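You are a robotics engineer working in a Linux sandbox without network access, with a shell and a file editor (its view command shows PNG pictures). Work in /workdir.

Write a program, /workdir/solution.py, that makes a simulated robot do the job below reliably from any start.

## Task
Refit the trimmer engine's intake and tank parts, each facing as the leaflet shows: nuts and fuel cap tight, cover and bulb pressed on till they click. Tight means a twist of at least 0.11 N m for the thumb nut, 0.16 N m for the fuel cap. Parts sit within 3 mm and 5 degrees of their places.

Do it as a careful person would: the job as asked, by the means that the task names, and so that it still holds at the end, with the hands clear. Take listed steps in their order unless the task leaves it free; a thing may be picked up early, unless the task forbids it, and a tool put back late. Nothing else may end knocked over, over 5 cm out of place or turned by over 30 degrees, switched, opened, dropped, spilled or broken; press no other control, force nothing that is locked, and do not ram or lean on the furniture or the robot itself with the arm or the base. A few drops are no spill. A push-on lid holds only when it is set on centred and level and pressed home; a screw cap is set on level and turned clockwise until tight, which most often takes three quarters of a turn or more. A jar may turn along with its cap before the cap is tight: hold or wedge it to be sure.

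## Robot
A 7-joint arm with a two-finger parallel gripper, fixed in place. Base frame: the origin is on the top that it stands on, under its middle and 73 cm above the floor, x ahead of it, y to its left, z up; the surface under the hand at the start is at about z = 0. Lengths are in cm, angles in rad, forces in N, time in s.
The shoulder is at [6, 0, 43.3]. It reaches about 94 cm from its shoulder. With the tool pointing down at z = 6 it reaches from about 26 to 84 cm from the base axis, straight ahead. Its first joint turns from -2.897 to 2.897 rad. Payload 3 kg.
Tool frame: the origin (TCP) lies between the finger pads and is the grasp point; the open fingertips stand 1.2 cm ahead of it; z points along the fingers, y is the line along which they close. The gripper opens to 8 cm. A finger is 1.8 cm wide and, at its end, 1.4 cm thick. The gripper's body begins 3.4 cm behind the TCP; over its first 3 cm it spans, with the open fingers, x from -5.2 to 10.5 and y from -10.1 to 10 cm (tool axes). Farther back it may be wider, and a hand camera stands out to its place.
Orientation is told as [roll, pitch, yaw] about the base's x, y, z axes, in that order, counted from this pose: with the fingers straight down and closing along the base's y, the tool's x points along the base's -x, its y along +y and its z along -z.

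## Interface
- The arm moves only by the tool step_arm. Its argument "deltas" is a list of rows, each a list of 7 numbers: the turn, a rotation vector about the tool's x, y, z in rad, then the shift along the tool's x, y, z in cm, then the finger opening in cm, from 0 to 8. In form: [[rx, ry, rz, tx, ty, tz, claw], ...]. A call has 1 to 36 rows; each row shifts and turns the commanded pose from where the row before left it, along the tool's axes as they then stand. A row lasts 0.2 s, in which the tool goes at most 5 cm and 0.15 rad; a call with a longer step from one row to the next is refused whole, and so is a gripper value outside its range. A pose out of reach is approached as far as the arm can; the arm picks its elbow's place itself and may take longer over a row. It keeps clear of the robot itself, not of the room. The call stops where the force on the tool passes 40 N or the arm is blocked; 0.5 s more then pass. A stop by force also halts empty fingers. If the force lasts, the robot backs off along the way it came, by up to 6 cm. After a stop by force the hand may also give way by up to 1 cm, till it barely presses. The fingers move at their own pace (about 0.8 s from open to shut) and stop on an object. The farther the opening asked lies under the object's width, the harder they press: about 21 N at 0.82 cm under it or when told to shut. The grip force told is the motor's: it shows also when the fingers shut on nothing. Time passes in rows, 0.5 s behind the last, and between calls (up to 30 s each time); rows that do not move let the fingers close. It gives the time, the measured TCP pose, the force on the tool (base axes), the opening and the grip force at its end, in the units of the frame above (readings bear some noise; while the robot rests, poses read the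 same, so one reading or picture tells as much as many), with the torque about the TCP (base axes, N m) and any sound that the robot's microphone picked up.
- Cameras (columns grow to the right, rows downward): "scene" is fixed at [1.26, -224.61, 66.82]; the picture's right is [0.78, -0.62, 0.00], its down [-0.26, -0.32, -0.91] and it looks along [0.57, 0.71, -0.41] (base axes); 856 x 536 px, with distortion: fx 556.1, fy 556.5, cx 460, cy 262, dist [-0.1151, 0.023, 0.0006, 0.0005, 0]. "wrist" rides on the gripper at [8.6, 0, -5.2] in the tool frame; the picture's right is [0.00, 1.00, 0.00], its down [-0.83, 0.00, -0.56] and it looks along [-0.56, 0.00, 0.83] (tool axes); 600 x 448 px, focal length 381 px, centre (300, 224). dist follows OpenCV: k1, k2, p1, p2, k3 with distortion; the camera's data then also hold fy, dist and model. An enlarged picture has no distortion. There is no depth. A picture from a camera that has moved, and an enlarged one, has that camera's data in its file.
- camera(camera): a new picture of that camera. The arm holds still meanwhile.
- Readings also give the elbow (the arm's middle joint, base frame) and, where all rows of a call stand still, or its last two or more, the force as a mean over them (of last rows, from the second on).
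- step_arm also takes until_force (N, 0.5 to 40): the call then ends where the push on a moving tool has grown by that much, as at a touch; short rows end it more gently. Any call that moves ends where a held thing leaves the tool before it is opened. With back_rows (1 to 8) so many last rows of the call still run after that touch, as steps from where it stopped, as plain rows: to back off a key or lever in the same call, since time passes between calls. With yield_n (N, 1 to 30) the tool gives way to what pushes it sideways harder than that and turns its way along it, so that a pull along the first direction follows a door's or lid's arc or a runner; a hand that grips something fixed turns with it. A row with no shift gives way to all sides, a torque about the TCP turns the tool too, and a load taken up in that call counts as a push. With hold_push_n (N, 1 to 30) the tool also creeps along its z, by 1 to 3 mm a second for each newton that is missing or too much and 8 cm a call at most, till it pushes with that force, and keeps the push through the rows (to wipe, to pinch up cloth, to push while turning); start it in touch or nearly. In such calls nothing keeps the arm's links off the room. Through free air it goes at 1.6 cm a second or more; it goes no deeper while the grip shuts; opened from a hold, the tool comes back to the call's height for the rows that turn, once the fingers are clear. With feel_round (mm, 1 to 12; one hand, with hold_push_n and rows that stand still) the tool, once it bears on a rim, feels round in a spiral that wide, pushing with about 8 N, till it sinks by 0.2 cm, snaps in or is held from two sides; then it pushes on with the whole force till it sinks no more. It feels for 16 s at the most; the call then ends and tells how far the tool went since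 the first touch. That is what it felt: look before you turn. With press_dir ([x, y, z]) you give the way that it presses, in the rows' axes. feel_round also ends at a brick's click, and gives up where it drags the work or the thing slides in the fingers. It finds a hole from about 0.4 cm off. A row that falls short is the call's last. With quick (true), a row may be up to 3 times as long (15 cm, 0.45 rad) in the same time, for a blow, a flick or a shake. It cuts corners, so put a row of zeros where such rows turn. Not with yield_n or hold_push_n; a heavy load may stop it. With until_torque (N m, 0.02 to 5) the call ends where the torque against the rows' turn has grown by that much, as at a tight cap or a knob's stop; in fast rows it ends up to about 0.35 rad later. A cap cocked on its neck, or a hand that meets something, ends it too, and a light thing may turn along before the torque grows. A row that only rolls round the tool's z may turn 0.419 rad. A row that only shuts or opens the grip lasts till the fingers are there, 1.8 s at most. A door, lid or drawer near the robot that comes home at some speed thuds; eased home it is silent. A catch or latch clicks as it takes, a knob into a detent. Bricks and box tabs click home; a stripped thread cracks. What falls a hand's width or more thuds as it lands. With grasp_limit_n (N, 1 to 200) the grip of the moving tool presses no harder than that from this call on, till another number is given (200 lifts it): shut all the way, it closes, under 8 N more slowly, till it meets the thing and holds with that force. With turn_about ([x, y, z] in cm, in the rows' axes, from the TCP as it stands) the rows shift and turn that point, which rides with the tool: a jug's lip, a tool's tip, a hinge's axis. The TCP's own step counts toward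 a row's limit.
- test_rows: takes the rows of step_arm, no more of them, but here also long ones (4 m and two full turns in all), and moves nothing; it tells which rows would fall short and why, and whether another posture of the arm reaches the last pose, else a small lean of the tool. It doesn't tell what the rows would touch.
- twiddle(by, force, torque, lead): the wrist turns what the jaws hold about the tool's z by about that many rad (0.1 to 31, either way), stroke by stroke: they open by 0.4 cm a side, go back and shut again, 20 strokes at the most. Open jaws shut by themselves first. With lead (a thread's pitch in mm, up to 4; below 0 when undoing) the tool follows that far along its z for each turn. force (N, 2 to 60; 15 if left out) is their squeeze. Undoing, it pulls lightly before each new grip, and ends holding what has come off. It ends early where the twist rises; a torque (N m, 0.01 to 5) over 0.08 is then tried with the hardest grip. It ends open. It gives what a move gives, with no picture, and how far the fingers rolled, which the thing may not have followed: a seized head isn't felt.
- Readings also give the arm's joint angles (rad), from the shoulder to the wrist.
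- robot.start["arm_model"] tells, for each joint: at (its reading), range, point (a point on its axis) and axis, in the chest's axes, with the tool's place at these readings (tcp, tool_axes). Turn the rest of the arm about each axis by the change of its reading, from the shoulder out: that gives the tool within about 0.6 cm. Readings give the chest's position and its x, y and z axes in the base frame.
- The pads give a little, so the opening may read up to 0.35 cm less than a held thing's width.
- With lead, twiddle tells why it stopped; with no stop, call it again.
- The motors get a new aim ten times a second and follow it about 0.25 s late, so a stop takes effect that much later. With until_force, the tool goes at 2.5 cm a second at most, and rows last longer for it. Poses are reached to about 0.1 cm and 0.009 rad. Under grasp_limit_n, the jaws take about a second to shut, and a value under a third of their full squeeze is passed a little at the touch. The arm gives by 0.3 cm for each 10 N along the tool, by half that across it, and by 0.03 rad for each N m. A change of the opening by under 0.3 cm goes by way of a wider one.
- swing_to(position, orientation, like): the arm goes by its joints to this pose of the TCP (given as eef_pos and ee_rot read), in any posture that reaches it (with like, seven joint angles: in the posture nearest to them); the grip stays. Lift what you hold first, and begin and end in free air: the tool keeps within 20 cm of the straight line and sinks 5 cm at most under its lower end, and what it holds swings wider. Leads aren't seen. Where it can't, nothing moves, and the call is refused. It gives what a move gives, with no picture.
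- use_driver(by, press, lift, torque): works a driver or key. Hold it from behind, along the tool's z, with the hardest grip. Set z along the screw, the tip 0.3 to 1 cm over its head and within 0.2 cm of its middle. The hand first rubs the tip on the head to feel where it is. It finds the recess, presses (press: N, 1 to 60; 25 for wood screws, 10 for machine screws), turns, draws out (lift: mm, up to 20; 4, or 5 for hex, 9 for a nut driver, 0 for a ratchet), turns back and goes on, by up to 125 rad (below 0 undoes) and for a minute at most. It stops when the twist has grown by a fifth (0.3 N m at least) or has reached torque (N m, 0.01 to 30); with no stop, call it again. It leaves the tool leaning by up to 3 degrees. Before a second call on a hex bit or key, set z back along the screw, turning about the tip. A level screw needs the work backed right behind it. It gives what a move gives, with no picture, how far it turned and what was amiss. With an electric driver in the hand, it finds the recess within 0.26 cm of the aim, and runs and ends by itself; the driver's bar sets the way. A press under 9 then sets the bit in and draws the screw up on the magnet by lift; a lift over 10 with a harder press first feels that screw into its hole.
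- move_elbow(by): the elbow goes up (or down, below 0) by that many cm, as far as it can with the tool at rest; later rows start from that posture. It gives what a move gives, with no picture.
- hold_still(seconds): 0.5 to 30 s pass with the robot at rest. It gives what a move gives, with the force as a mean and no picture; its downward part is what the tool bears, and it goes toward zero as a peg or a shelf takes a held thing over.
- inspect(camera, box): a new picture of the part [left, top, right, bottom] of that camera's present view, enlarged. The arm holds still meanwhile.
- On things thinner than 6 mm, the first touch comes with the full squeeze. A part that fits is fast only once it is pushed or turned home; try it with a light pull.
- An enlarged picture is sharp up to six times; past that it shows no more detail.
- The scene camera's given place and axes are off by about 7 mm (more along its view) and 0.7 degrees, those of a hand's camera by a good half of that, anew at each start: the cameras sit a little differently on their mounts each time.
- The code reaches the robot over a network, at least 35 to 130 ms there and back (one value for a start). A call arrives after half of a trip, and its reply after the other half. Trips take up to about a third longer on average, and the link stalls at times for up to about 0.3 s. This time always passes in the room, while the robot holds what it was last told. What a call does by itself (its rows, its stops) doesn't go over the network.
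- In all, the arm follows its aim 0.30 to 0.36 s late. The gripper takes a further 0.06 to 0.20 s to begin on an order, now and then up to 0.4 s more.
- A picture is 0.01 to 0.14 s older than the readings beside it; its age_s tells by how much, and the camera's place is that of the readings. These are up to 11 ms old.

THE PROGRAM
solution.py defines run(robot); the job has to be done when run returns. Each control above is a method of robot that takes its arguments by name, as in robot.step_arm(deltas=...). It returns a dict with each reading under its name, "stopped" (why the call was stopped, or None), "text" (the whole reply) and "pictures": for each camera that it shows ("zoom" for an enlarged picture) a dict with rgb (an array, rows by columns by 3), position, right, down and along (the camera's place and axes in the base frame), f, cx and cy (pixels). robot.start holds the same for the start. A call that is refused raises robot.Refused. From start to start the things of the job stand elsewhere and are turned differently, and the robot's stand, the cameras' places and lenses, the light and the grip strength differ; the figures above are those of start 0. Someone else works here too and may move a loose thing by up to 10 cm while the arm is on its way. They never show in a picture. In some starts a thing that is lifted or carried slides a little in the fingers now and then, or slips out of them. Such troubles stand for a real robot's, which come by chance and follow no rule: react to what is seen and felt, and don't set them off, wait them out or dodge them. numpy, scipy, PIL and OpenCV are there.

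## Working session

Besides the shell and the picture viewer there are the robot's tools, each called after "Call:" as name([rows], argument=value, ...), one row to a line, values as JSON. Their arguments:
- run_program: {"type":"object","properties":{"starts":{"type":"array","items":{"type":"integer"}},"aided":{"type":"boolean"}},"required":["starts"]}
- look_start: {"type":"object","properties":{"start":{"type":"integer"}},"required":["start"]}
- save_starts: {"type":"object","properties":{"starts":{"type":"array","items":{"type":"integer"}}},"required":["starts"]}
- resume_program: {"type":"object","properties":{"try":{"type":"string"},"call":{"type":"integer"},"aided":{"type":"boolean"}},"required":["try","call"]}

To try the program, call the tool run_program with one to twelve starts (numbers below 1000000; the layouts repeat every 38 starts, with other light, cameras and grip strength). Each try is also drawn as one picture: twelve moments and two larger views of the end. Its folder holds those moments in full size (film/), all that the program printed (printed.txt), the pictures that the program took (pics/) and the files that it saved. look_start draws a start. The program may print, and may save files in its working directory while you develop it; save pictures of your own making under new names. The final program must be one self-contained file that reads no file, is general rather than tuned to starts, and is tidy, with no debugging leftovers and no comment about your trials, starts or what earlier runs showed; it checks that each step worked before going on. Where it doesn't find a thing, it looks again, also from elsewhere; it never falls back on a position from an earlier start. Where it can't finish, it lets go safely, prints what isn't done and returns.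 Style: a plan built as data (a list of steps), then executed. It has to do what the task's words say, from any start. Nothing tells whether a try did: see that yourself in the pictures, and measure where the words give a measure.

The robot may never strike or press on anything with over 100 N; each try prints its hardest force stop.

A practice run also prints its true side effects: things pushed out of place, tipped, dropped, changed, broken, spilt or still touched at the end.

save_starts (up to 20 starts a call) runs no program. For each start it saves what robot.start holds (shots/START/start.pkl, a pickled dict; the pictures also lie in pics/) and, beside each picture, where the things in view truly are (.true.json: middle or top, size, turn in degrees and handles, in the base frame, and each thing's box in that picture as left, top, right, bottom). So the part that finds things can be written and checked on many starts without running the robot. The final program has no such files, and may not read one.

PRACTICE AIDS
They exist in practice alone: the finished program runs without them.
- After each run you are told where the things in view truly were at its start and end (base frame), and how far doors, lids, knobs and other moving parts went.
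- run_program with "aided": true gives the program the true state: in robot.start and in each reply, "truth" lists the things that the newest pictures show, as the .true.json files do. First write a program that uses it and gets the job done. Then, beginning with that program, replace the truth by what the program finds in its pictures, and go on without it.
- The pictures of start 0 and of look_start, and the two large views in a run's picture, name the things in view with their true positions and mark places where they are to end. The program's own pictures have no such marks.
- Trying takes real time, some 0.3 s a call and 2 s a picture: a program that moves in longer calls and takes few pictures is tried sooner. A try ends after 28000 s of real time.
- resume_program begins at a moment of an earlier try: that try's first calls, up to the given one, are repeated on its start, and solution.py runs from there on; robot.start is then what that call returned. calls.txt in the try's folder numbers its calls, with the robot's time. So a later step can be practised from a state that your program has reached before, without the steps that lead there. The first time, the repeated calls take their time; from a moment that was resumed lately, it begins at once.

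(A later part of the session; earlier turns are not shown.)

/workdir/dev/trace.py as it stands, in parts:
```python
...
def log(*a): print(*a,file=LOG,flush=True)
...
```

Call:
run_program(starts=[0,1,2,3,4,5,6,7,8,9,10,11], aided=true)

```text
start 0: the program did not end by itself; ended at 1238 s after 776 calls; force stops 0; side effects: none; picture: runs/030_start0/film.png
truly, at the start (base frame, cm): intake gasket middle [38.0, -15.0, 3.1], turned 45.0 degrees; spacer block middle [37.5, 0.0, 2.0], turned 45.0 degrees; carburettor middle [29.2, -7.9, 2.6], turned 45.0 degrees; choke plate middle [44.2, -8.8, 3.8], turned 45.0 degrees; air box middle [25.5, 4.2, 1.9], turned 45.0 degrees; air filter middle [68.9, 30.8, 2.2], turned 45.0 degrees; fuel strainer middle [83.4, 30.4, 2.5], turned 45.0 degrees; thumb nut middle [73.2, 20.2, 2.1], turned 45.0 degrees; thumb nut middle [77.4, 24.4, 2.1], turned 45.0 degrees; filter cover middle [61.5, 38.9, 2.6], turned 45.0 degrees; fuel cap middle [77.8, 38.2, 2.7], turned 45.0 degrees; primer bulb middle [71.1, 44.9, 2.6], turned 45.0 degrees; leaflet middle [35.4, 44.0, 13.3], turned 52.0 degrees
truly, at the end (base frame, cm): spacer block middle [46.1, 20.3, 12.0], turned 45.0 degrees; carburettor middle [46.3, 20.1, 14.1], turned 44.0 degrees; choke plate middle [47.2, 21.2, 16.3], turned 44.0 degrees; air box middle [46.2, 20.3, 16.7], turned 44.0 degrees; air filter middle [68.9, 30.8, 2.2], turned 45.0 degrees; fuel strainer middle [83.4, 30.4, 2.5], turned 45.0 degrees; thumb nut middle [46.3, 20.3, 17.5], turned 40.0 degrees; thumb nut middle [47.6, 21.7, 17.7], turned 49.0 degrees; filter cover middle [61.5, 38.9, 2.6], turned 45.0 degrees; fuel cap middle [77.8, 38.2, 2.7], turned 45.0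 degrees; primer bulb middle [71.1, 44.9, 2.6], turned 45.0 degrees; trimmer engine middle [50.4, 16.8, 9.5], turned 45.0 degrees; leaflet middle [35.4, 44.0, 13.3], turned 52.0 degrees; brown work board middle [50.9, 15.6, 1.5], turned 45.0 degrees
truly, parts that move: white mailer left front ear turns from 90 (shut) to 0 (open) degrees: -0 at the start, -0 to -0 on the way, -0 at the end; white mailer front wall turns from 90 (shut) to 0 (open) degrees: 0 at the start, 0 to 0 on the way, 0 at the end
carburettor: a move was cut short (fumbled)
air box: it is not where it was last seen
air box: a move was cut short (fumbled)
thumb nut: a move was cut short (fumbled)

start 1: the simulator could not run this start; take another

start 2: the program ran to its end; ended at 2149 s after 1463 calls; force stops 0; side effects: none; picture: runs/030_start2/film.png
truly, at the start (base frame, cm): intake gasket middle [38.0, -15.0, 3.1], turned 45.0 degrees; spacer block middle [37.5, 0.0, 2.0], turned 45.0 degrees; carburettor middle [29.2, -7.9, 2.6], turned 45.0 degrees; choke plate middle [44.2, -8.8, 3.8], turned 45.0 degrees; air box middle [25.5, 4.2, 1.9], turned 45.0 degrees; air filter middle [68.9, 30.8, 2.2], turned 45.0 degrees; fuel strainer middle [83.4, 30.4, 2.5], turned 45.0 degrees; thumb nut middle [73.2, 20.2, 2.1], turned 45.0 degrees; thumb nut middle [77.4, 24.4, 2.1], turned 45.0 degrees; filter cover middle [61.5, 38.9, 2.6], turned 45.0 degrees; fuel cap middle [77.8, 38.2, 2.7], turned 45.0 degrees; primer bulb middle [71.1, 44.9, 2.6], turned 45.0 degrees; trimmer engine middle [50.4, 16.8, 9.5], turned 45.0 degrees; brown work board middle [50.9, 15.6, 1.5], turned 45.0 degrees; leaflet middle [24.5, 36.9, 13.3], turned 60.0 degrees
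truly, at the end (base frame, cm): spacer block middle [46.2, 20.3, 12.0], turned 44.0 degrees; carburettor middle [46.3, 20.2, 14.1], turned 45.0 degrees; air box middle [46.1, 20.3, 16.7], turned 45.0 degrees; filter cover middle [46.1, 20.3, 18.3], turned -135.0 degrees; fuel cap middle [54.3, 8.2, 11.1], turned 50.0 degrees; primer bulb middle [58.8, 12.7, 11.4], turned 57.0 degrees; trimmer engine middle [50.4, 16.8, 9.5], turned 45.0 degrees; brown work board middle [50.9, 15.6, 1.5], turned 45.0 degrees; leaflet middle [24.5, 36.9, 13.3], turned 60.0 degrees
truly, parts that move: white mailer left front ear turns from 90 (shut) to 0 (open) degrees: -0 at the start, -0 to -0 on the way, -0 at the end; white mailer front wall turns from 90 (shut) to 0 (open) degrees: 0 at the start, 0 to 0 on the way, 0 at the end
spacer block: it is not where it was last seen
spacer block: a move was cut short (fumbled)
spacer block: a move was cut short (stopped in row 1: the held thing left the tool; the commanded pose is now the measured one)
carburettor: a move was cut short (fumbled)
thumb nut: a move was cut short (fumbled)
thumb nut: a move was cut short (stopped in row 17: the held thing left the tool; the commanded pose is now the measured one)
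filter cover: a move was cut short (fumbled)
primer bulb: a move was cut short (fumbled)

start 3: the program ran to its end; ended at 1990 s after 1184 calls; force stops 0; side effects: none; picture: runs/030_start3/film.png
truly, at the start (base frame, cm): intake gasket middle [38.0, -15.0, 3.1], turned 45.0 degrees; spacer block middle [37.5, 0.0, 2.0], turned 45.0 degrees; carburettor middle [29.2, -7.9, 2.6], turned 45.0 degrees; choke plate middle [44.2, -8.8, 3.8], turned 45.0 degrees; air box middle [25.5, 4.2, 1.9], turned 45.0 degrees; air filter middle [68.9, 30.8, 2.2], turned 45.0 degrees; fuel strainer middle [83.4, 30.4, 2.5], turned 45.0 degrees; thumb nut middle [73.2, 20.2, 2.1], turned 45.0 degrees; thumb nut middle [77.4, 24.4, 2.1], turned 45.0 degrees; filter cover middle [61.5, 38.9, 2.6], turned 45.0 degrees; fuel cap middle [77.8, 38.2, 2.7], turned 45.0 degrees; primer bulb middle [71.1, 44.9, 2.6], turned 45.0 degrees; trimmer engine middle [50.4, 16.8, 9.5], turned 45.0 degrees
truly, at the end (base frame, cm): spacer block middle [46.2, 20.3, 12.0], turned 43.0 degrees; carburettor middle [46.4, 20.1, 14.1], turned 45.0 degrees; air box middle [46.1, 20.3, 16.7], turned 44.0 degrees; filter cover middle [46.1, 20.3, 18.3], turned 44.0 degrees; fuel cap middle [54.3, 8.2, 11.1], turned 49.0 degrees; primer bulb middle [58.8, 12.7, 11.4], turned -143.0 degrees; trimmer engine middle [50.3, 16.8, 9.5], turned 45.0 degrees; brown work board middle [50.9, 15.6, 1.5], turned 45.0 degrees; leaflet middle [31.7, 41.2, 13.3], turned 43.0 degrees
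carburettor: a move was cut short (fumbled)
air box: a move was cut short (fumbled)
thumb nut: a move was cut short (fumbled)
air filter: a move was cut short (fumbled)
primer bulb: a move was cut short (fumbled)

start 4: the program did not end by itself; ended at 229 s after 271 calls; force stops 0; side effects: none; picture: runs/030_start4/film.png
truly, at the start (base frame, cm): intake gasket middle [38.0, -15.0, 3.1], turned 45.0 degrees; spacer block middle [37.5, 0.0, 2.0], turned 45.0 degrees; carburettor middle [29.2, -7.9, 2.6], turned 45.0 degrees; choke plate middle [44.2, -8.8, 3.8], turned 45.0 degrees; air box middle [25.5, 4.2, 1.9], turned 45.0 degrees; air filter middle [68.9, 30.8, 2.2], turned 45.0 degrees; fuel strainer middle [83.4, 30.4, 2.5], turned 45.0 degrees; thumb nut middle [73.2, 20.2, 2.1], turned 45.0 degrees; thumb nut middle [77.4, 24.4, 2.1], turned 45.0 degrees; filter cover middle [61.5, 38.9, 2.6], turned 45.0 degrees; fuel cap middle [77.8, 38.2, 2.7], turned 45.0 degrees; primer bulb middle [71.1, 44.9, 2.6], turned 45.0 degrees; trimmer engine middle [50.4, 16.8, 9.5], turned 45.0 degrees; brown work board middle [50.9, 15.6, 1.5], turned 45.0 degrees; leaflet middle [26.4, 37.6, 13.3], turned 54.0 degrees
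truly, at the end (base frame, cm): intake gasket middle [42.3, -9.2, 3.6], turned 45.0 degrees; spacer block middle [37.5, 0.0, 2.0], turned 45.0 degrees; carburettor middle [29.2, -7.9, 2.6], turned 45.0 degrees; choke plate middle [44.2, -8.8, 3.8], turned 45.0 degrees; air box middle [25.5, 4.2, 1.9], turned 45.0 degrees; air filter middle [68.9, 30.8, 2.2], turned 45.0 degrees; fuel strainer middle [83.4, 30.4, 2.5], turned 45.0 degrees; fuel cap middle [77.8, 38.2, 2.7], turned 45.0 degrees; primer bulb middle [71.1, 44.9, 2.6], turned 45.0 degrees; trimmer engine middle [50.4, 16.8, 9.5], turned 45.0 degrees; brown work board middle [50.9, 15.6, 1.5], turned 45.0 degrees
intake gasket: a move was cut short (fumbled)

start 5: the program ran to its end; ended at 1832 s after 1121 calls; force stops 0; side effects: none; picture: runs/030_start5/film.png
truly, at the start (base frame, cm): intake gasket middle [38.0, -15.0, 3.1], turned 45.0 degrees; spacer block middle [37.5, 0.0, 2.0], turned 45.0 degrees; carburettor middle [29.2, -7.9, 2.6], turned 45.0 degrees; choke plate middle [44.2, -8.8, 3.8], turned 45.0 degrees; air box middle [25.5, 4.2, 1.9], turned 45.0 degrees; air filter middle [68.9, 30.8, 2.2], turned 45.0 degrees; fuel strainer middle [83.4, 30.4, 2.5], turned 45.0 degrees; thumb nut middle [73.2, 20.2, 2.1], turned 45.0 degrees; thumb nut middle [77.4, 24.4, 2.1], turned 45.0 degrees; filter cover middle [61.5, 38.9, 2.6], turned 45.0 degrees; fuel cap middle [77.8, 38.2, 2.7], turned 45.0 degrees; primer bulb middle [71.1, 44.9, 2.6], turned 45.0 degrees; leaflet middle [24.0, 41.0, 13.3], turned 20.0 degrees; trimmer engine middle [50.4, 16.8, 9.5], turned 45.0 degrees; brown work board middle [50.9, 15.6, 1.5], turned 45.0 degrees
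truly, at the end (base frame, cm): intake gasket middle [46.2, 20.3, 11.1], turned 45.0 degrees; spacer block middle [46.1, 20.3, 12.0], turned 44.0 degrees; carburettor middle [46.3, 20.2, 14.1], turned 45.0 degrees; air box middle [46.1, 20.3, 16.7], turned 44.0 degrees; filter cover middle [46.1, 20.3, 18.3], turned 44.0 degrees; fuel cap middle [54.2, 8.2, 11.1], turned 47.0 degrees; primer bulb middle [58.8, 12.7, 11.4], turned 60.0 degrees; trimmer engine middle [50.3, 16.8, 9.5], turned 45.0 degrees; brown work board middle [50.9, 15.6, 1.5], turned 45.0 degrees; leaflet middle [24.0, 41.0, 13.3], turned 20.0 degrees
truly, parts that move: white mailer left front ear turns from 90 (shut) to 0 (open) degrees: -0 at the start, -0 to -0 on the way, -0 at the end; white mailer front wall turns from 90 (shut) to 0 (open) degrees: 0 at the start, 0 to 0 on the way, 0 at the end
intake gasket: a move was cut short (fumbled)
air box: a move was cut short (fumbled)
thumb nut: a move was cut short (fumbled)
thumb nut: a move was cut short (fumbled)
fuel strainer: a move was cut short (fumbled)

start 6: the program ran to its end; ended at 2224 s after 1394 calls; force stops 0; side effects: none; picture: runs/030_start6/film.png
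truly, at the start (base frame, cm): intake gasket middle [38.0, -15.0, 3.1], turned 45.0 degrees; spacer block middle [37.5, 0.0, 2.0], turned 45.0 degrees; carburettor middle [29.2, -8.0, 2.6], turned 45.0 degrees; choke plate middle [44.2, -8.8, 3.8], turned 45.0 degrees; air box middle [25.5, 4.2, 1.9], turned 45.0 degrees; air filter middle [68.9, 30.8, 2.2], turned 45.0 degrees; fuel strainer middle [83.4, 30.4, 2.5], turned 45.0 degrees; thumb nut middle [73.2, 20.2, 2.1], turned 45.0 degrees; thumb nut middle [77.4, 24.4, 2.1], turned 45.0 degrees; filter cover middle [61.5, 38.9, 2.6], turned 45.0 degrees; fuel cap middle [77.8, 38.2, 2.7], turned 45.0 degrees; primer bulb middle [71.1, 44.9, 2.6], turned 45.0 degrees; leaflet middle [26.1, 30.8, 13.3], turned 50.0 degrees; trimmer engine middle [50.4, 16.8, 9.5], turned 45.0 degrees
truly, at the end (base frame, cm): intake gasket middle [46.2, 20.3, 11.1], turned -135.0 degrees; spacer block middle [46.1, 20.3, 12.0], turned 45.0 degrees; carburettor middle [46.4, 20.2, 14.1], turned 44.0 degrees; air box middle [46.2, 20.2, 16.7], turned 44.0 degrees; filter cover middle [46.2, 20.2, 18.3], turned 44.0 degrees; fuel cap middle [54.3, 8.1, 11.1], turned 81.0 degrees; primer bulb middle [58.8, 12.7, 11.4], turned 59.0 degrees; trimmer engine middle [50.4, 16.7, 9.5], turned 45.0 degrees; brown work board middle [50.9, 15.6, 1.5], turned 45.0 degrees; leaflet middle [25.9, 30.9, 13.3], turned 50.0 degrees
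intake gasket: a move was cut short (fumbled)
carburettor: a move was cut short (fumbled)
thumb nut: a move was cut short (fumbled)
fuel strainer: a move was cut short (fumbled)
fuel cap: a move was cut short (fumbled)

start 7: the program ran to its end; ended at 2353 s after 1454 calls; force stops 0; side effects: none; picture: runs/030_start7/film.png
truly, at the start (base frame, cm): intake gasket middle [38.0, -15.0, 3.1], turned 45.0 degrees; spacer block middle [37.5, 0.0, 2.0], turned 45.0 degrees; carburettor middle [29.2, -7.9, 2.6], turned 45.0 degrees; choke plate middle [44.2, -8.8, 3.8], turned 45.0 degrees; air box middle [25.5, 4.2, 1.9], turned 45.0 degrees; air filter middle [68.9, 30.8, 2.2], turned 45.0 degrees; fuel strainer middle [83.4, 30.4, 2.5], turned 45.0 degrees; thumb nut middle [73.2, 20.2, 2.1], turned 45.0 degrees; thumb nut middle [77.4, 24.4, 2.1], turned 45.0 degrees; filter cover middle [61.5, 38.9, 2.6], turned 45.0 degrees; fuel cap middle [77.8, 38.2, 2.7], turned 45.0 degrees; trimmer engine middle [50.4, 16.8, 9.5], turned 45.0 degrees; brown work board middle [50.9, 15.6, 1.5], turned 45.0 degrees
truly, at the end (base frame, cm): intake gasket middle [46.2, 20.3, 11.1], turned 45.0 degrees; spacer block middle [46.2, 20.3, 12.0], turned 44.0 degrees; carburettor middle [46.3, 20.2, 14.1], turned 44.0 degrees; air box middle [46.1, 20.3, 16.7], turned 44.0 degrees; filter cover middle [46.1, 20.3, 18.3], turned 44.0 degrees; fuel cap middle [54.2, 8.2, 11.1], turned 50.0 degrees; primer bulb middle [58.8, 12.7, 11.4], turned 38.0 degrees; trimmer engine middle [50.3, 16.8, 9.5], turned 45.0 degrees; brown work board middle [50.9, 15.6, 1.5], turned 45.0 degrees; leaflet middle [27.8, 38.7, 13.3], turned 56.0 degrees
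truly, parts that move: white mailer front wall turns from 90 (shut) to 0 (open) degrees: 0 at the start, 0 to 0 on the way, 0 at the end
intake gasket: a move was cut short (fumbled)
spacer block: a move was cut short (stopped in row 7: the held thing left the tool; the commanded pose is now the measured one)
carburettor: a move was cut short (fumbled)
carburettor: a move was cut short (stopped in row 7: the held thing left the tool; the commanded pose is now the measured one)
choke plate: a move was cut short (fumbled)
air filter: a move was cut short (fumbled)

start 8: the program did not end by itself; ended at 208 s after 233 calls; force stops 0; side effects: none; picture: runs/030_start8/film.png
truly, at the start (base frame, cm): intake gasket middle [38.0, -15.0, 3.1], turned 45.0 degrees; spacer block middle [37.5, 0.0, 2.0], turned 45.0 degrees; carburettor middle [29.2, -7.9, 2.6], turned 45.0 degrees; choke plate middle [44.2, -8.8, 3.8], turned 45.0 degrees; air box middle [25.5, 4.2, 1.9], turned 45.0 degrees; air filter middle [68.9, 30.8, 2.2], turned 45.0 degrees; fuel strainer middle [83.4, 30.4, 2.5], turned 45.0 degrees; thumb nut middle [73.2, 20.2, 2.1], turned 45.0 degrees; thumb nut middle [77.4, 24.4, 2.1], turned 45.0 degrees; filter cover middle [61.5, 38.9, 2.6], turned 45.0 degrees; fuel cap middle [77.8, 38.2, 2.7], turned 45.0 degrees; primer bulb middle [71.1, 44.9, 2.6], turned 45.0 degrees; trimmer engine middle [50.4, 16.8, 9.5], turned 45.0 degrees; brown work board middle [50.9, 15.6, 1.5], turned 45.0 degrees; leaflet middle [32.0, 40.4, 13.3], turned 39.0 degrees
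truly, at the end (base frame, cm): intake gasket middle [42.2, -10.1, 3.6], turned 46.0 degrees; spacer block middle [37.5, 0.0, 2.0], turned 45.0 degrees; carburettor middle [29.2, -7.9, 2.6], turned 45.0 degrees; choke plate middle [44.2, -8.8, 3.8], turned 45.0 degrees; air box middle [25.5, 4.2, 1.9], turned 45.0 degrees; air filter middle [68.9, 30.8, 2.2], turned 45.0 degrees; fuel strainer middle [83.4, 30.4, 2.5], turned 45.0 degrees; filter cover middle [61.5, 38.9, 2.6], turned 45.0 degrees; fuel cap middle [77.8, 38.2, 2.7], turned 45.0 degrees; primer bulb middle [71.1, 44.9, 2.6], turned 45.0 degrees; trimmer engine middle [50.4, 16.8, 9.5], turned 45.0 degrees; brown work board middle [50.9, 15.6, 1.5], turned 45.0 degrees
intake gasket: a move was cut short (fumbled)

start 9: the program ran to its end; ended at 2595 s after 1469 calls; force stops 1, the hardest at 40 N; side effects: none; picture: runs/030_start9/film.png
truly, at the start (base frame, cm): intake gasket middle [38.0, -15.0, 3.1], turned 45.0 degrees; spacer block middle [37.5, 0.0, 2.0], turned 45.0 degrees; carburettor middle [29.2, -7.9, 2.6], turned 45.0 degrees; choke plate middle [44.2, -8.8, 3.8], turned 45.0 degrees; air box middle [25.5, 4.2, 1.9], turned 45.0 degrees; air filter middle [68.9, 30.8, 2.2], turned 45.0 degrees; fuel strainer middle [83.4, 30.4, 2.5], turned 45.0 degrees; thumb nut middle [73.2, 20.2, 2.1], turned 45.0 degrees; thumb nut middle [77.4, 24.4, 2.1], turned 45.0 degrees; filter cover middle [61.5, 38.9, 2.6], turned 45.0 degrees; fuel cap middle [77.8, 38.2, 2.7], turned 45.0 degrees; primer bulb middle [71.1, 44.9, 2.6], turned 45.0 degrees; trimmer engine middle [50.4, 16.8, 9.5], turned 45.0 degrees; brown work board middle [50.9, 15.6, 1.5], turned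 45.0 degrees
truly, at the end (base frame, cm): intake gasket middle [46.1, 20.3, 11.1], turned 45.0 degrees; spacer block middle [46.1, 20.3, 12.0], turned 44.0 degrees; carburettor middle [46.4, 20.2, 14.1], turned 44.0 degrees; air box middle [46.1, 20.3, 16.7], turned 44.0 degrees; filter cover middle [46.1, 20.3, 18.3], turned 44.0 degrees; fuel cap middle [54.3, 8.2, 11.1], turned -127.0 degrees; primer bulb middle [58.8, 12.7, 11.4], turned 47.0 degrees; trimmer engine middle [50.4, 16.8, 9.5], turned 45.0 degrees; brown work board middle [50.9, 15.5, 1.5], turned 45.0 degrees; leaflet middle [37.5, 46.9, 13.3], turned 45.0 degrees
truly, parts that move: white mailer front wall turns from 90 (shut) to 0 (open) degrees: 0 at the start, 0 to 0 on the way, 0 at the end
carburettor: a move was cut short (fumbled)
choke plate: a move was cut short (fumbled)
choke plate: the fingers closed on nothing
air box: a move was cut short (fumbled)
air box: a move was cut short (stopped in row 9: the held thing left the tool; the commanded pose is now the measured one)
thumb nut: a move was cut short (fumbled)
air filter: a move was cut short (fumbled)
fuel cap: a move was cut short (fumbled)

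start 10: the program ran to its end; ended at 1773 s after 1020 calls; force stops 0; side effects: none; picture: runs/030_start10/film.png
truly, at the start (base frame, cm): intake gasket middle [38.0, -15.0, 3.1], turned 45.0 degrees; spacer block middle [37.5, 0.0, 2.0], turned 45.0 degrees; carburettor middle [29.2, -8.0, 2.6], turned 45.0 degrees; choke plate middle [44.2, -8.8, 3.8], turned 45.0 degrees; air box middle [25.5, 4.2, 1.9], turned 45.0 degrees; air filter middle [68.9, 30.8, 2.2], turned 45.0 degrees; fuel strainer middle [83.4, 30.4, 2.5], turned 45.0 degrees; thumb nut middle [73.2, 20.2, 2.1], turned 45.0 degrees; filter cover middle [61.5, 38.9, 2.6], turned 45.0 degrees; fuel cap middle [77.8, 38.2, 2.7], turned 45.0 degrees; primer bulb middle [71.1, 44.9, 2.6], turned 45.0 degrees
truly, at the end (base frame, cm): spacer block middle [46.1, 20.4, 12.0], turned 45.0 degrees; carburettor middle [46.4, 20.1, 14.1], turned 44.0 degrees; air box middle [46.2, 20.4, 16.7], turned 44.0 degrees; filter cover middle [46.2, 20.4, 18.3], turned 44.0 degrees; fuel cap middle [54.3, 8.2, 11.1], turned 49.0 degrees; primer bulb middle [58.8, 12.7, 11.4], turned 60.0 degrees; trimmer engine middle [50.4, 16.8, 9.5], turned 45.0 degrees; brown work board middle [50.9, 15.6, 1.5], turned 45.0 degrees; leaflet middle [23.6, 40.6, 13.3], turned 23.0 degrees
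truly, parts that move: white mailer left front ear turns from 90 (shut) to 0 (open) degrees: -0 at the start, -0 to -0 on the way, -0 at the end; white mailer front wall turns from 90 (shut) to 0 (open) degrees: 0 at the start, 0 to 0 on the way, 0 at the end; white mailer left inner wall turns from 90 (shut) to 0 (open) degrees: -0 at the start, -0 to -0 on the way, -0 at the end
intake gasket: a move was cut short (fumbled)
air box: a move was cut short (fumbled)
thumb nut: it is not where it was last seen
air filter: a move was cut short (fumbled)
filter cover: a move was cut short (fumbled)

start 11: the program ran to its end; ended at 3680 s after 2291 calls; force stops 0; side effects: none; picture: runs/030_start11/film.png
truly, at the start (base frame, cm): intake gasket middle [38.0, -15.0, 3.1], turned 45.0 degrees; spacer block middle [37.5, 0.0, 2.0], turned 45.0 degrees; carburettor middle [29.2, -8.0, 2.6], turned 45.0 degrees; choke plate middle [44.2, -8.8, 3.8], turned 45.0 degrees; air box middle [25.5, 4.2, 1.9], turned 45.0 degrees; air filter middle [68.9, 30.8, 2.2], turned 45.0 degrees; fuel strainer middle [83.4, 30.4, 2.5], turned 45.0 degrees; thumb nut middle [73.2, 20.2, 2.1], turned 45.0 degrees; thumb nut middle [77.4, 24.4, 2.1], turned 45.0 degrees; filter cover middle [61.5, 38.9, 2.6], turned 45.0 degrees; fuel cap middle [77.8, 38.2, 2.7], turned 45.0 degrees; primer bulb middle [71.1, 44.9, 2.6], turned 45.0 degrees; trimmer engine middle [50.4, 16.8, 9.5], turned 45.0 degrees; brown work board middle [50.9, 15.6, 1.5], turned 45.0 degrees
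truly, at the end (base frame, cm): intake gasket middle [46.2, 20.3, 11.1], turned 44.0 degrees; spacer block middle [46.2, 20.3, 12.0], turned 44.0 degrees; carburettor middle [46.3, 20.1, 14.1], turned 44.0 degrees; air box middle [46.1, 20.3, 16.7], turned 44.0 degrees; thumb nut middle [60.2, 19.4, 3.3], turned 52.0 degrees; filter cover middle [46.1, 20.3, 18.3], turned 44.0 degrees; fuel cap middle [54.3, 8.2, 11.1], turned 49.0 degrees; primer bulb middle [58.8, 12.7, 11.4], turned 60.0 degrees; trimmer engine middle [50.4, 16.8, 9.5], turned 45.0 degrees; brown work board middle [50.9, 15.6, 1.5], turned 45.0 degrees; leaflet middle [36.6, 43.5, 13.3], turned 42.0 degrees
spacer block: a move was cut short (fumbled)
air box: a move was cut short (fumbled)
thumb nut: a move was cut short (fumbled)
thumb nut: there is no way to get hold of it
thumb nut: there is no way to get hold of it
thumb nut: there is no way to get hold of it
thumb nut: there is no way to get hold of it
thumb nut: there is no way to get hold of it
FAILED the thumb nut could not be fitted
air filter: a move was cut short (fumbled)
filter cover: a move was cut short (fumbled)
fuel strainer: a move was cut short (fumbled)
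```

```bash
cd /workdir; free -m; for r in 0 4 8; do echo == $r; ls runs/030_start$r; tail -5 runs/030_start$r/printed.txt; tail -3 runs/030_start$r/calls.txt; grep -v '^    \.' runs/030_start$r/log.txt | tail -6 | cut -c1-250; done
```

```text
               total        used        free      shared  buff/cache   available
Mem:            3984         368        3599          13         259        3616
Swap:              0           0           0
== 0
calls.txt
film
film.png
log.txt
pics
printed.txt
solution.py
carburettor: a move was cut short (fumbled)
air box: it is not where it was last seen
air box: a move was cut short (fumbled)
thumb nut: a move was cut short (fumbled)
774 1234.5 s test_rows
775 1238.0 s step_arm
776 1238.3 s inspect
SEE spot thumb nut pic 283 0.25 [70.201 33.889  1.156] yaw 0.0 tilt 0.0
SEE spot thumb nut pic 285 0.24 [33.946 44.934  1.156] yaw 0.0 tilt 0.0
SEE spot thumb nut pic 286 0.29 [34.864 46.139  1.156] yaw -0.0 tilt 0.0
SEE spot thumb nut pic 287 0.22 [34.021 52.522  1.157] yaw -0.0 tilt 0.0
DID examine thumb nut  at [73.2, 20.2, 2.1] credit 0.09 [76.84, 17.27, 0.55] yaw -42 tilt 105 pic 292
DID examine thumb nut  at [45.8, 20.0, 17.8] credit 0.56 [46.88, 19.67, 17.76] yaw 137 tilt 108 pic 297
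== 4
calls.txt
film
film.png
log.txt
pics
printed.txt
solution.py
intake gasket: a move was cut short (fumbled)
269 226.0 s test_rows
270 229.3 s step_arm
271 229.4 s inspect
SEE spot primer bulb pic 134 0.79 [71.086 44.924  1.16 ] yaw 0.0 tilt 0.0
SEE spot fuel strainer pic 135 0.79 [83.442 30.405  1.161] yaw 0.0 tilt 0.0
SEE spot filter cover pic 136 0.8 [61.532 38.879  1.157] yaw 45.0 tilt 0.0
SEE spot air filter pic 137 0.93 [68.954 30.758  1.158] yaw 45.0 tilt 0.0
SEE spot thumb nut pic 138 0.77 [77.449 24.388  1.158] yaw 0.0 tilt 0.0
DID examine choke plate  at [44.2, -8.9, 3.7] credit 0.44 [43.2, -9.83, 2.98] yaw 45 tilt 0 pic 146
== 8
calls.txt
film
film.png
log.txt
pics
printed.txt
solution.py
intake gasket: a move was cut short (fumbled)
231 177.5 s inspect
232 207.6 s test_rows
233 207.7 s test_rows
SEE spot primer bulb pic 114 0.76 [71.048 44.985  1.167] yaw 0.0 tilt 0.0
SEE spot fuel strainer pic 115 0.77 [83.425 30.471  1.167] yaw -0.0 tilt 0.0
SEE spot filter cover pic 116 0.79 [61.5   38.918  1.168] yaw 45.1 tilt 0.0
SEE spot air filter pic 117 0.9 [68.931 30.802  1.167] yaw 45.0 tilt 0.0
SEE spot thumb nut pic 118 0.77 [77.434 24.445  1.165] yaw -0.0 tilt 0.0
DID examine choke plate  at [44.2, -8.8, 3.7] credit 0.43 [43.21, -9.82, 3.01] yaw 45 tilt 0 pic 126
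```

```bash
cd /workdir; for r in 2 3 5 6; do echo == $r; grep -E "TROUBLE|examine|best_setting|TRUTH" runs/030_start$r/log.txt | sed -E 's/a move was cut short//; s/DID //; s/; the commanded pose is now the measured one//; s/, /,/g' | cut -c1-170; done
```

```text
== 2
TROUBLE take spacer block it is not where it was last seen call 153
examine spacer block  at [34.9,5.3,2.0] credit 0.82 [34.82,5.3,1.22] yaw -138 tilt 0 pic 141
TRUTH [('spacer block',[34.8,5.3,2.0],0,[-18.7,-2.6,-9.0])] believed [34.82,5.3,1.22] yaw -138 tilt 0
TROUBLE set_on spacer block  (fumbled) call 268
examine spacer block  at [42.1,7.2,2.0] credit 0.76 [42.18,6.88,2.39] yaw 42 tilt 0 pic 203
TRUTH [('spacer block',[42.2,6.9,3.2],0,[-12.3,-6.7,-7.8])] believed [42.18,6.88,2.39] yaw 42 tilt 0
TROUBLE set_on spacer block  (stopped in row 1: the held thing left the tool) call 384
examine spacer block  at [42.2,6.8,3.2] credit 0.81 [41.81,6.64,2.26] yaw -137 tilt 23 pic 277
TRUTH [('spacer block',[41.6,6.4,3.0],22,[-13.1,-6.6,-8.0])] believed [41.81,6.64,2.26] yaw -137 tilt 23
TROUBLE set_on carburettor  (fumbled) call 537
examine carburettor  at [43.9,-2.4,2.6] credit 0.68 [43.72,-2.17,1.18] yaw 45 tilt 0 pic 337
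TRUTH [('carburettor',[43.9,-2.3,2.6],0,[-17.6,-14.4,-8.4])] believed [43.72,-2.17,1.18] yaw 45 tilt 0
TROUBLE set_on thumb nut  (fumbled) call 715
examine thumb nut  at [77.5,24.4,2.1] credit 0.16 [81.25,21.26,0.6] yaw -44 tilt 107 pic 404
examine thumb nut  at [49.0,21.7,17.8] credit 0.64 [48.52,21.41,17.61] yaw 10 tilt 69 pic 409
TRUTH [('thumb nut',[73.2,20.2,2.1],0,[19.0,-19.2,-8.9]),('thumb nut',[49.3,21.5,17.9],69,[3.1,-1.4,6.9])] believed [48.52,21.41,17.61] yaw 10 tilt 69
TROUBLE set_on thumb nut  (stopped in row 17: the held thing left the tool) call 933
examine thumb nut  at [73.2,20.2,2.1] credit 0.11 [76.64,16.97,1.2] yaw 135 tilt 108 pic 463
examine thumb nut  at [62.8,20.0,3.4] credit 0.74 [62.66,19.83,2.42] yaw 10 tilt 0 pic 468
TRUTH [('thumb nut',[62.7,19.8,3.3],0,[11.3,-12.0,-7.7]),('thumb nut',[47.6,21.7,17.7],0,[2.0,-0.0,6.7])] believed [62.66,19.83,2.42] yaw 10 tilt 0
TROUBLE set_on filter cover  (fumbled) call 1176
examine filter cover  at [61.5,39.0,2.5] credit 0.79 [61.51,38.97,1.17] yaw 47 tilt 0 pic 512
TRUTH [('filter cover',[61.5,39.0,2.6],0,[24.1,2.4,-8.4])] believed [61.51,38.97,1.17] yaw 47 tilt 0
TROUBLE set_on primer bulb  (fumbled) call 1310
examine primer bulb  at [71.1,44.9,2.5] credit 0.07 [71.75,48.18,3.92] yaw -134 tilt 120 pic 545
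examine primer bulb  at [58.9,12.5,12.2] credit 0.80 [58.86,12.73,10.17] yaw 140 tilt 1 pic 550
TRUTH [('primer bulb',[58.8,12.8,11.5],0,[3.6,-14.2,0.5])] believed [58.86,12.73,10.17] yaw 140 tilt 1
== 3
TROUBLE set_on carburettor  (fumbled) call 186
examine carburettor  at [29.2,-8.0,2.6] credit 0.03 [25.6,-8.48,1.79] yaw -45 tilt 90 pic 142
examine carburettor  at [52.5,11.8,12.2] credit 0.64 [52.07,11.13,10.11] yaw 49 tilt 13 pic 147
TRUTH [('carburettor',[52.5,11.2,11.5],14,[-2.0,-10.9,0.5])] believed [52.07,11.13,10.11] yaw 49 tilt 13
TROUBLE set_on air box  (fumbled) call 366
examine air box  at [35.8,8.9,1.9] credit 0.68 [35.79,9.0,1.92] yaw 45 tilt 9 pic 214
TRUTH [('air box',[35.7,8.9,2.6],9,[-15.5,-0.7,-8.4])] believed [35.79,9.0,1.92] yaw 45 tilt 9
TROUBLE set_on thumb nut  (fumbled) call 571
examine thumb nut  at [70.0,20.1,2.1] credit 0.73 [69.97,20.08,1.22] yaw -128 tilt 0 pic 262
TRUTH [('thumb nut',[70.0,20.1,2.1],0,[16.7,-17.0,-8.9]),('thumb nut',[47.6,21.7,17.7],0,[2.0,-0.0,6.7])] believed [69.97,20.08,1.22] yaw -128 tilt 0
TROUBLE set_on air filter  (fumbled) call 759
examine air filter  at [68.9,30.8,2.2] credit 0.02 [67.17,33.1,1.81] yaw -46 tilt 25 pic 312
examine air filter  at [56.1,30.9,5.8] credit 0.80 [55.92,31.63,4.15] yaw -45 tilt 82 pic 317
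TRUTH [('air filter',[56.2,30.7,4.3],82,[14.4,0.3,-6.7])] believed [55.92,31.63,4.15] yaw -45 tilt 82
best_setting air filter  [37.7,-1.6,4.2] yaw-0.79 roll-0.00 lean1.00 part [36.51,-0.5,2.04] yaw -135 tilt 25
examine air filter  at [36.7,-0.6,2.2] credit 0.84 [36.72,-0.6,1.22] yaw -135 tilt 0 pic 346
TRUTH [('air filter',[36.7,-0.6,2.2],0,[-21.5,-8.1,-8.8])] believed [36.72,-0.6,1.22] yaw -135 tilt 0
TROUBLE set_on primer bulb  (fumbled) call 1031
examine primer bulb  at [65.3,28.9,2.5] credit 0.80 [65.22,28.87,1.25] yaw 0 tilt 1 pic 383
TRUTH [('primer bulb',[65.2,28.9,2.6],0,[19.5,-7.4,-8.4])] believed [65.22,28.87,1.25] yaw 0 tilt 1
== 5
TROUBLE set_on intake gasket  (fumbled) call 132
examine intake gasket  at [38.1,-15.0,3.0] credit 0.08 [37.77,-15.74,2.85] yaw 65 tilt 89 pic 119
examine intake gasket  at [46.2,20.3,10.5] credit 0.66 [46.23,20.26,10.95] yaw 45 tilt 1 pic 124
TRUTH [('intake gasket',[46.2,20.3,11.1],0,[0.0,-0.0,0.2])] believed [46.23,20.26,10.95] yaw 45 tilt 1
TROUBLE set_on air box  (fumbled) call 328
examine air box  at [25.5,4.3,1.8] credit 0.03 [22.13,3.85,3.21] yaw 131 tilt 153 pic 181
examine air box  at [36.6,11.4,2.5] credit 0.66 [36.97,12.11,2.36] yaw 57 tilt 0 pic 186
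TRUTH [('air box',[36.9,12.1,3.1],0,[-12.3,0.8,-7.8])] believed [36.97,12.11,2.36] yaw 57 tilt 0
best_setting air box  [35.6,-1.6,2.4] yaw0.79 roll0.00 lean0.00 part [37.95,0.59,1.15] yaw 45 tilt 0
examine air box  at [37.7,0.4,1.8] credit 0.67 [37.71,0.39,1.19] yaw 45 tilt 0 pic 225
TRUTH [('air box',[37.7,0.4,1.9],0,[-20.1,-8.1,-9.0])] believed [37.71,0.39,1.19] yaw 45 tilt 0
TROUBLE set_on thumb nut  (fumbled) call 557
examine thumb nut  at [77.7,24.5,2.1] credit 0.72 [77.6,24.49,1.16] yaw 52 tilt 0 pic 270
TRUTH [('thumb nut',[73.2,20.2,2.1],0,[19.0,-19.2,-8.8]),('thumb nut',[77.6,24.5,2.1],0,[25.2,-19.3,-8.8])] believed [77.6,24.49,1.16] yaw 52 tilt 0
TROUBLE set_on thumb nut  (fumbled) call 722
examine thumb nut  at [73.3,20.1,2.1] credit 0.72 [73.27,20.04,1.18] yaw 105 tilt 0 pic 309
TRUTH [('thumb nut',[73.3,20.0,2.1],0,[19.0,-19.4,-8.8]),('thumb nut',[47.6,21.7,17.7],0,[2.0,-0.0,6.8])] believed [73.27,20.04,1.18] yaw 105 tilt 0
TROUBLE set_on fuel strainer  (fumbled) call 938
examine fuel strainer  at [83.4,30.4,2.4] credit 0.15 [86.1,27.16,5.39] yaw 122 tilt 142 pic 359
examine fuel strainer  at [52.5,8.3,12.1] credit 0.71 [54.67,7.85,10.89] yaw 151 tilt 41 pic 364
TRUTH [('fuel strainer',[54.1,8.4,11.9],42,[-2.8,-14.0,1.0])] believed [54.67,7.85,10.89] yaw 151 tilt 41
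== 6
TROUBLE set_on intake gasket  (fumbled) call 139
examine intake gasket  at [41.0,-16.6,1.3] credit 0.86 [40.97,-16.61,1.2] yaw -127 tilt 0 pic 143
TRUTH [('intake gasket',[41.0,-16.6,1.3],0,[-29.7,-22.4,-9.7])] believed [40.97,-16.61,1.2] yaw -127 tilt 0
best_setting intake gasket  [35.6,6.9,2.4] yaw1.18 roll0.00 lean0.00 part [35.09,5.82,1.22] yaw -23 tilt 0
examine intake gasket  at [35.1,5.7,1.3] credit 0.86 [35.06,5.74,1.2] yaw 157 tilt 0 pic 207
TRUTH [('intake gasket',[35.1,5.7,1.3],0,[-18.2,-2.5,-9.7])] believed [35.06,5.74,1.2] yaw 157 tilt 0
TROUBLE set_on carburettor  (fumbled) call 432
examine carburettor  at [32.3,-9.3,2.6] credit 0.70 [32.11,-9.15,1.19] yaw 45 tilt 1 pic 276
TRUTH [('carburettor',[32.3,-9.3,2.6],0,[-30.7,-11.1,-8.4])] believed [32.11,-9.15,1.19] yaw 45 tilt 1
TROUBLE set_on thumb nut  (fumbled) call 617
examine thumb nut  at [77.4,24.4,2.1] credit 0.76 [77.43,24.43,1.22] yaw -32 tilt 0 pic 337
TRUTH [('thumb nut',[73.2,20.2,2.1],0,[19.0,-19.2,-8.9]),('thumb nut',[77.4,24.4,2.1],0,[25.0,-19.2,-8.9])] believed [77.43,24.43,1.22] yaw -32 tilt 0
TROUBLE set_on fuel strainer  (fumbled) call 918
examine fuel strainer  at [83.5,30.4,2.5] credit 0.09 [88.0,26.64,2.47] yaw 134 tilt 104 pic 396
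examine fuel strainer  at [54.3,9.3,12.2] credit 0.76 [54.29,8.19,9.61] yaw -42 tilt 1 pic 401
TRUTH [('fuel strainer',[54.3,8.2,10.9],0,[-2.8,-14.3,-0.1])] believed [54.29,8.19,9.61] yaw -42 tilt 1
TROUBLE set_on fuel cap  (fumbled) call 1053
examine fuel cap  at [68.6,25.4,2.6] credit 0.56 [68.55,25.41,4.07] yaw -53 tilt 178 pic 426
examine fuel cap  at [68.5,24.9,3.4] credit 0.60 [68.55,25.41,4.03] yaw 159 tilt 177 pic 431
examine fuel cap  at [66.3,25.6,9.0] credit 0.16 [67.9,25.05,4.83] yaw 44 tilt 29 pic 436
examine fuel cap  at [71.3,24.9,0.2] credit 0.27 [69.2,23.83,0.41] yaw -85 tilt 32 pic 441
examine fuel cap  at [54.0,21.0,9.0] credit 0.24 [56.17,19.72,7.68] yaw 131 tilt 60 pic 446
TRUTH [('fuel cap',[68.5,25.4,2.7],180,[19.4,-12.2,-8.3])] believed [68.55,25.41,4.03] yaw 159 tilt 177
best_setting fuel cap  [65.3,30.2,4.1] yaw1.96 roll0.00 lean1.05 part [65.15,30.49,3.74] yaw 115 tilt 99
examine fuel cap  at [65.7,29.2,3.2] credit 0.70 [64.77,30.73,3.32] yaw -66 tilt 89 pic 468
TRUTH [('fuel cap',[65.3,29.4,3.4],90,[20.0,-7.1,-7.6])] believed [64.77,30.73,3.32] yaw -66 tilt 89
best_setting fuel cap  [65.3,30.2,3.8] yaw1.96 roll0.00 lean1.00 part [65.18,30.51,2.35] yaw -55 tilt 32
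examine fuel cap  at [65.0,31.0,2.7] credit 0.77 [64.94,30.96,1.23] yaw -85 tilt 0 pic 487
TRUTH [('fuel cap',[64.9,31.0,2.7],0,[20.8,-5.7,-8.3])] believed [64.94,30.96,1.23] yaw -85 tilt 0
```

```bash
cd /workdir; cat > rec.sh <<'EOF'
#!/bin/bash
for r in "$@"; do echo == $r; grep -E "TROUBLE|examine|best_setting|TRUTH|FAILED" runs/$r/log.txt | awk '!/examine/ || /credit 0\.[4-9]/' | sed -E "s/a move was cut short//; s/DID //; s/; the commanded pose is now the measured one//; s/, /,/g; s/ believed.*//; s/\('[a-z ]*',/(/g" | uniq | cut -c1-150; done
EOF
chmod +x rec.sh; ./rec.sh 030_start7 030_start9 030_start10; ./rec.sh 030_start11 | awk '!s[substr($0,1,60)]++'
```

```text
== 030_start7
TROUBLE set_on intake gasket  (fumbled) call 140
examine intake gasket  at [35.6,19.6,2.6] credit 0.86 [35.32,19.09,2.39] yaw 35 tilt 1 pic 148
TRUTH [([35.3,19.1,2.5],0,[-8.5,6.8,-8.5])]
best_setting intake gasket  [35.6,6.9,2.4] yaw0.79 roll0.00 lean0.00 part [37.06,8.33,1.17] yaw 45 tilt 0
examine intake gasket  at [37.0,8.3,3.0] credit 0.80 [37.17,8.54,1.84] yaw 45 tilt 14 pic 202
TRUTH [([37.2,8.5,1.9],14,[-14.7,-2.0,-9.1])]
TROUBLE fit spacer block  (stopped in row 7: the held thing left the tool) call 415
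examine spacer block  at [37.4,0.1,2.0] credit 0.78 [37.42,0.07,1.19] yaw -135 tilt 0 pic 266
TRUTH [([37.4,0.1,2.0],0,[-20.5,-8.1,-9.0])]
TROUBLE set_on carburettor  (fumbled) call 552
examine carburettor  at [33.3,-9.5,2.5] credit 0.68 [33.13,-9.33,1.23] yaw 45 tilt 0 pic 329
TRUTH [([33.3,-9.5,2.6],0,[-30.2,-12.0,-8.4])]
TROUBLE fit carburettor  (stopped in row 7: the held thing left the tool) call 661
examine carburettor  at [33.3,-9.5,2.6] credit 0.67 [33.05,-9.31,1.19] yaw 45 tilt 0 pic 386
TRUTH [([33.2,-9.5,2.6],0,[-30.2,-11.9,-8.4])]
TROUBLE set_on choke plate  (fumbled) call 797
examine choke plate  at [48.3,14.6,11.4] credit 0.66 [48.62,14.48,11.71] yaw 134 tilt 155 pic 447
TRUTH [([49.3,13.3,10.9],155,[-2.7,-7.2,-0.1])]
best_setting choke plate  [36.6,-0.6,8.7] yaw-0.39 roll-0.00 lean1.50 part [34.44,0.43,3.83] yaw -23 tilt 73
examine choke plate  at [37.0,-0.6,1.9] credit 0.70 [35.68,-0.1,1.19] yaw -23 tilt 1 pic 492
TRUTH [([37.0,-0.6,2.0],0,[-21.3,-8.3,-9.0])]
TROUBLE set_on air filter  (fumbled) call 1240
examine air filter  at [68.9,30.8,2.2] credit 0.82 [68.88,30.73,1.18] yaw -135 tilt 0 pic 548
TRUTH [([68.9,30.7,2.2],0,[23.4,-8.7,-8.8])]
== 030_start9
TROUBLE set_on carburettor  (fumbled) call 181
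examine carburettor  at [32.1,-9.1,2.5] credit 0.69 [31.87,-8.85,1.16] yaw 45 tilt 0 pic 134
TRUTH [([32.0,-9.0,2.6],0,[-30.7,-10.7,-8.3])]
TROUBLE set_on choke plate  (fumbled) call 310
examine choke plate  at [47.2,14.3,12.1] credit 0.72 [47.75,13.92,12.14] yaw 169 tilt 156 pic 187
TRUTH [([48.8,13.4,11.1],156,[-3.0,-6.7,0.2])]
TROUBLE take choke plate the fingers closed on nothing call 423
best_setting choke plate  [33.4,-3.7,7.2] yaw1.57 roll0.00 lean1.50 part [33.14,-4.43,6.94] yaw -69 tilt 102
examine choke plate  at [33.0,-4.9,5.7] credit 0.56 [33.17,-2.31,6.77] yaw 0 tilt 90 pic 226
TRUTH [([33.9,-2.3,5.4],90,[-24.7,-7.3,-5.5])]
best_setting choke plate  [36.6,-0.6,2.8] yaw0.79 roll-0.00 lean-0.45 part [35.49,-1.65,2.33] yaw 45 tilt 13
examine choke plate  at [36.6,-0.7,1.9] credit 0.72 [35.56,-1.63,1.15] yaw 45 tilt 1 pic 284
TRUTH [([36.6,-0.6,2.0],0,[-21.5,-8.0,-8.9])]
TROUBLE set_on air box  (fumbled) call 730
examine air box  at [25.5,4.2,1.8] credit 0.73 [25.46,4.25,1.15] yaw -135 tilt 0 pic 330
TRUTH [([25.5,4.2,1.9],0,[-26.0,3.2,-9.0])]
TROUBLE set_on air box  (stopped in row 9: the held thing left the tool) call 814
examine air box  at [31.2,5.6,1.8] credit 0.70 [31.16,5.63,1.16] yaw -133 tilt 0 pic 373
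TRUTH [([31.2,5.6,1.9],0,[-21.0,0.2,-9.0])]
TROUBLE set_on thumb nut  (fumbled) call 1018
examine thumb nut  at [73.4,20.4,2.1] credit 0.72 [73.32,20.41,1.15] yaw 105 tilt 0 pic 416
TRUTH [([73.3,20.4,2.1],0,[19.3,-19.1,-8.8]),([47.6,21.7,17.7],0,[2.0,-0.0,6.8])]
TROUBLE set_on air filter  (fumbled) call 1187
examine air filter  at [68.9,30.9,2.1] credit 0.80 [68.86,30.85,1.16] yaw -135 tilt 0 pic 456
TRUTH [([68.9,30.9,2.2],0,[23.6,-8.6,-8.7])]
TROUBLE set_on fuel cap  (fumbled) call 1368
examine fuel cap  at [77.9,38.3,2.6] credit 0.73 [77.84,38.24,1.19] yaw 53 tilt 0 pic 495
TRUTH [([77.8,38.3,2.7],0,[35.1,-9.6,-8.2])]
== 030_start10
TROUBLE set_on intake gasket  (fumbled) call 135
examine intake gasket  at [41.5,-12.7,3.1] credit 0.82 [41.34,-12.54,3.45] yaw -135 tilt 9 pic 129
TRUTH [([41.3,-12.6,3.5],9,[-26.7,-19.8,-7.5])]
TROUBLE set_on air box  (fumbled) call 338
examine air box  at [34.9,10.9,1.9] credit 0.70 [34.93,10.99,2.03] yaw 45 tilt 11 pic 196
TRUTH [([34.8,10.9,2.7],11,[-14.7,1.4,-8.3])]
TROUBLE take thumb nut it is not where it was last seen call 523
examine thumb nut  at [79.3,23.8,2.1] credit 0.75 [79.27,23.81,1.21] yaw -0 tilt 0 pic 240
TRUTH [([79.3,23.8,2.1],0,[25.9,-20.9,-8.9]),([47.6,21.7,17.7],0,[2.0,-0.0,6.7])]
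TROUBLE set_on air filter  (fumbled) call 699
examine air filter  at [65.7,29.4,2.2] credit 0.82 [65.66,29.34,1.24] yaw -135 tilt 1 pic 271
TRUTH [([65.6,29.3,2.2],0,[20.1,-7.4,-8.8])]
TROUBLE set_on filter cover  (fumbled) call 798
examine filter cover  at [46.2,18.2,18.6] credit 0.74 [46.26,20.47,17.42] yaw -135 tilt 8 pic 309
TRUTH [([46.2,20.7,18.8],8,[0.3,0.3,7.8])]
== 030_start11
TROUBLE set_on spacer block  (fumbled) call 152
examine spacer block  at [37.2,0.8,2.0] credit 0.75 [37.24,0.74,1.18] yaw -133 tilt 0 pic 118
TRUTH [([37.2,0.7,2.0],0,[-20.2,-7.5,-9.0])]
TROUBLE set_on air box  (fumbled) call 322
examine air box  at [31.0,5.3,1.9] credit 0.63 [31.05,5.28,1.18] yaw -136 tilt 0 pic 175
TRUTH [([31.1,5.3,1.9],0,[-21.3,0.0,-9.1])]
TROUBLE set_on thumb nut  (fumbled) call 524
examine thumb nut  at [60.3,19.6,4.2] credit 0.58 [60.23,19.48,2.38] yaw -85 tilt 0 pic 234
TRUTH [([60.2,19.5,3.3],0,[9.4,-10.5,-7.7]),([47.6,21.7,17.7],0,[2.0,-0.0,6.7])]
TROUBLE rearrange thumb nut there is no way to get hold of it call 689
examine thumb nut  at [60.2,19.5,3.3] credit 0.57 [60.23,19.48,2.39] yaw 0 tilt 0 pic 290
examine thumb nut  at [60.3,19.6,4.2] credit 0.58 [60.25,19.48,2.43] yaw 138 tilt 0 pic 295
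examine thumb nut  at [60.2,19.5,3.3] credit 0.62 [60.24,19.48,2.38] yaw -85 tilt 0 pic 352
examine thumb nut  at [60.3,19.6,4.2] credit 0.60 [60.22,19.48,2.38] yaw -85 tilt 0 pic 357
examine thumb nut  at [60.2,19.5,3.3] credit 0.58 [60.22,19.49,2.4] yaw -85 tilt 0 pic 411
examine thumb nut  at [60.0,19.2,5.0] credit 0.60 [60.23,19.5,2.4] yaw -85 tilt 0 pic 416
examine thumb nut  at [60.2,19.5,3.3] credit 0.59 [60.22,19.47,2.39] yaw -85 tilt 1 pic 471
examine thumb nut  at [60.3,19.6,4.2] credit 0.59 [60.24,19.48,2.4] yaw -85 tilt 0 pic 476
TRUTH [([47.6,21.7,17.7],0,[2.0,-0.0,6.7]),([60.2,19.5,3.3],0,[9.4,-10.5,-7.7])]
TROUBLE carry_out thumb nut the thumb nut could not be fitted call 1353
FAILED the thumb nut could not be fitted
TROUBLE set_on air filter  (fumbled) call 1375
examine air filter  at [46.2,20.3,18.6] credit 0.68 [46.19,20.33,16.8] yaw -136 tilt 0 pic 530
examine thumb nut  at [60.2,19.5,3.3] credit 0.58 [60.23,19.48,2.4] yaw 137 tilt 0 pic 535
examine thumb nut  at [60.3,19.6,4.2] credit 0.61 [60.24,19.48,2.41] yaw 137 tilt 0 pic 540
examine thumb nut  at [47.9,22.1,20.2] credit 0.46 [47.6,21.72,17.97] yaw 0 tilt 1 pic 550
TRUTH [([46.2,20.3,17.8],0,[0.0,-0.0,6.8])]
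TROUBLE set_on filter cover  (fumbled) call 1584
examine filter cover  at [53.6,27.7,5.8] credit 0.63 [53.45,27.78,2.35] yaw -134 tilt 0 pic 596
examine thumb nut  at [60.2,19.5,3.3] credit 0.60 [60.23,19.47,2.38] yaw -42 tilt 0 pic 601
examine thumb nut  at [47.9,22.1,20.2] credit 0.44 [47.6,21.72,17.99] yaw -180 tilt 1 pic 616
TRUTH [([53.4,27.8,3.8],0,[10.4,0.2,-7.2])]
best_setting filter cover  [35.6,-1.6,3.6] yaw0.79 roll-0.00 lean0.50 part [32.36,-4.7,1.17] yaw -135 tilt 0
examine filter cover  at [31.7,-5.4,2.5] credit 0.73 [31.74,-5.46,1.2] yaw 45 tilt 0 pic 651
examine thumb nut  at [60.2,19.5,3.3] credit 0.60 [60.25,19.49,2.36] yaw 10 tilt 0 pic 656
examine thumb nut  at [60.0,19.2,5.0] credit 0.61 [60.24,19.5,2.41] yaw 138 tilt 0 pic 661
examine thumb nut  at [47.9,22.1,20.2] credit 0.41 [47.66,21.73,17.99] yaw 180 tilt 2 pic 671
TRUTH [([31.7,-5.4,2.6],0,[-28.4,-7.9,-8.4])]
TROUBLE set_on fuel strainer  (fumbled) call 2005
examine fuel strainer  at [53.6,8.6,13.0] credit 0.70 [54.21,7.87,10.65] yaw -81 tilt 29 pic 723
examine thumb nut  at [60.2,19.5,3.3] credit 0.59 [60.25,19.48,2.38] yaw 137 tilt 0 pic 728
examine thumb nut  at [60.3,19.6,4.2] credit 0.60 [60.27,19.48,2.39] yaw -43 tilt 0 pic 733
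TRUTH [([54.4,8.4,11.8],29,[-2.6,-14.2,0.8])]
```

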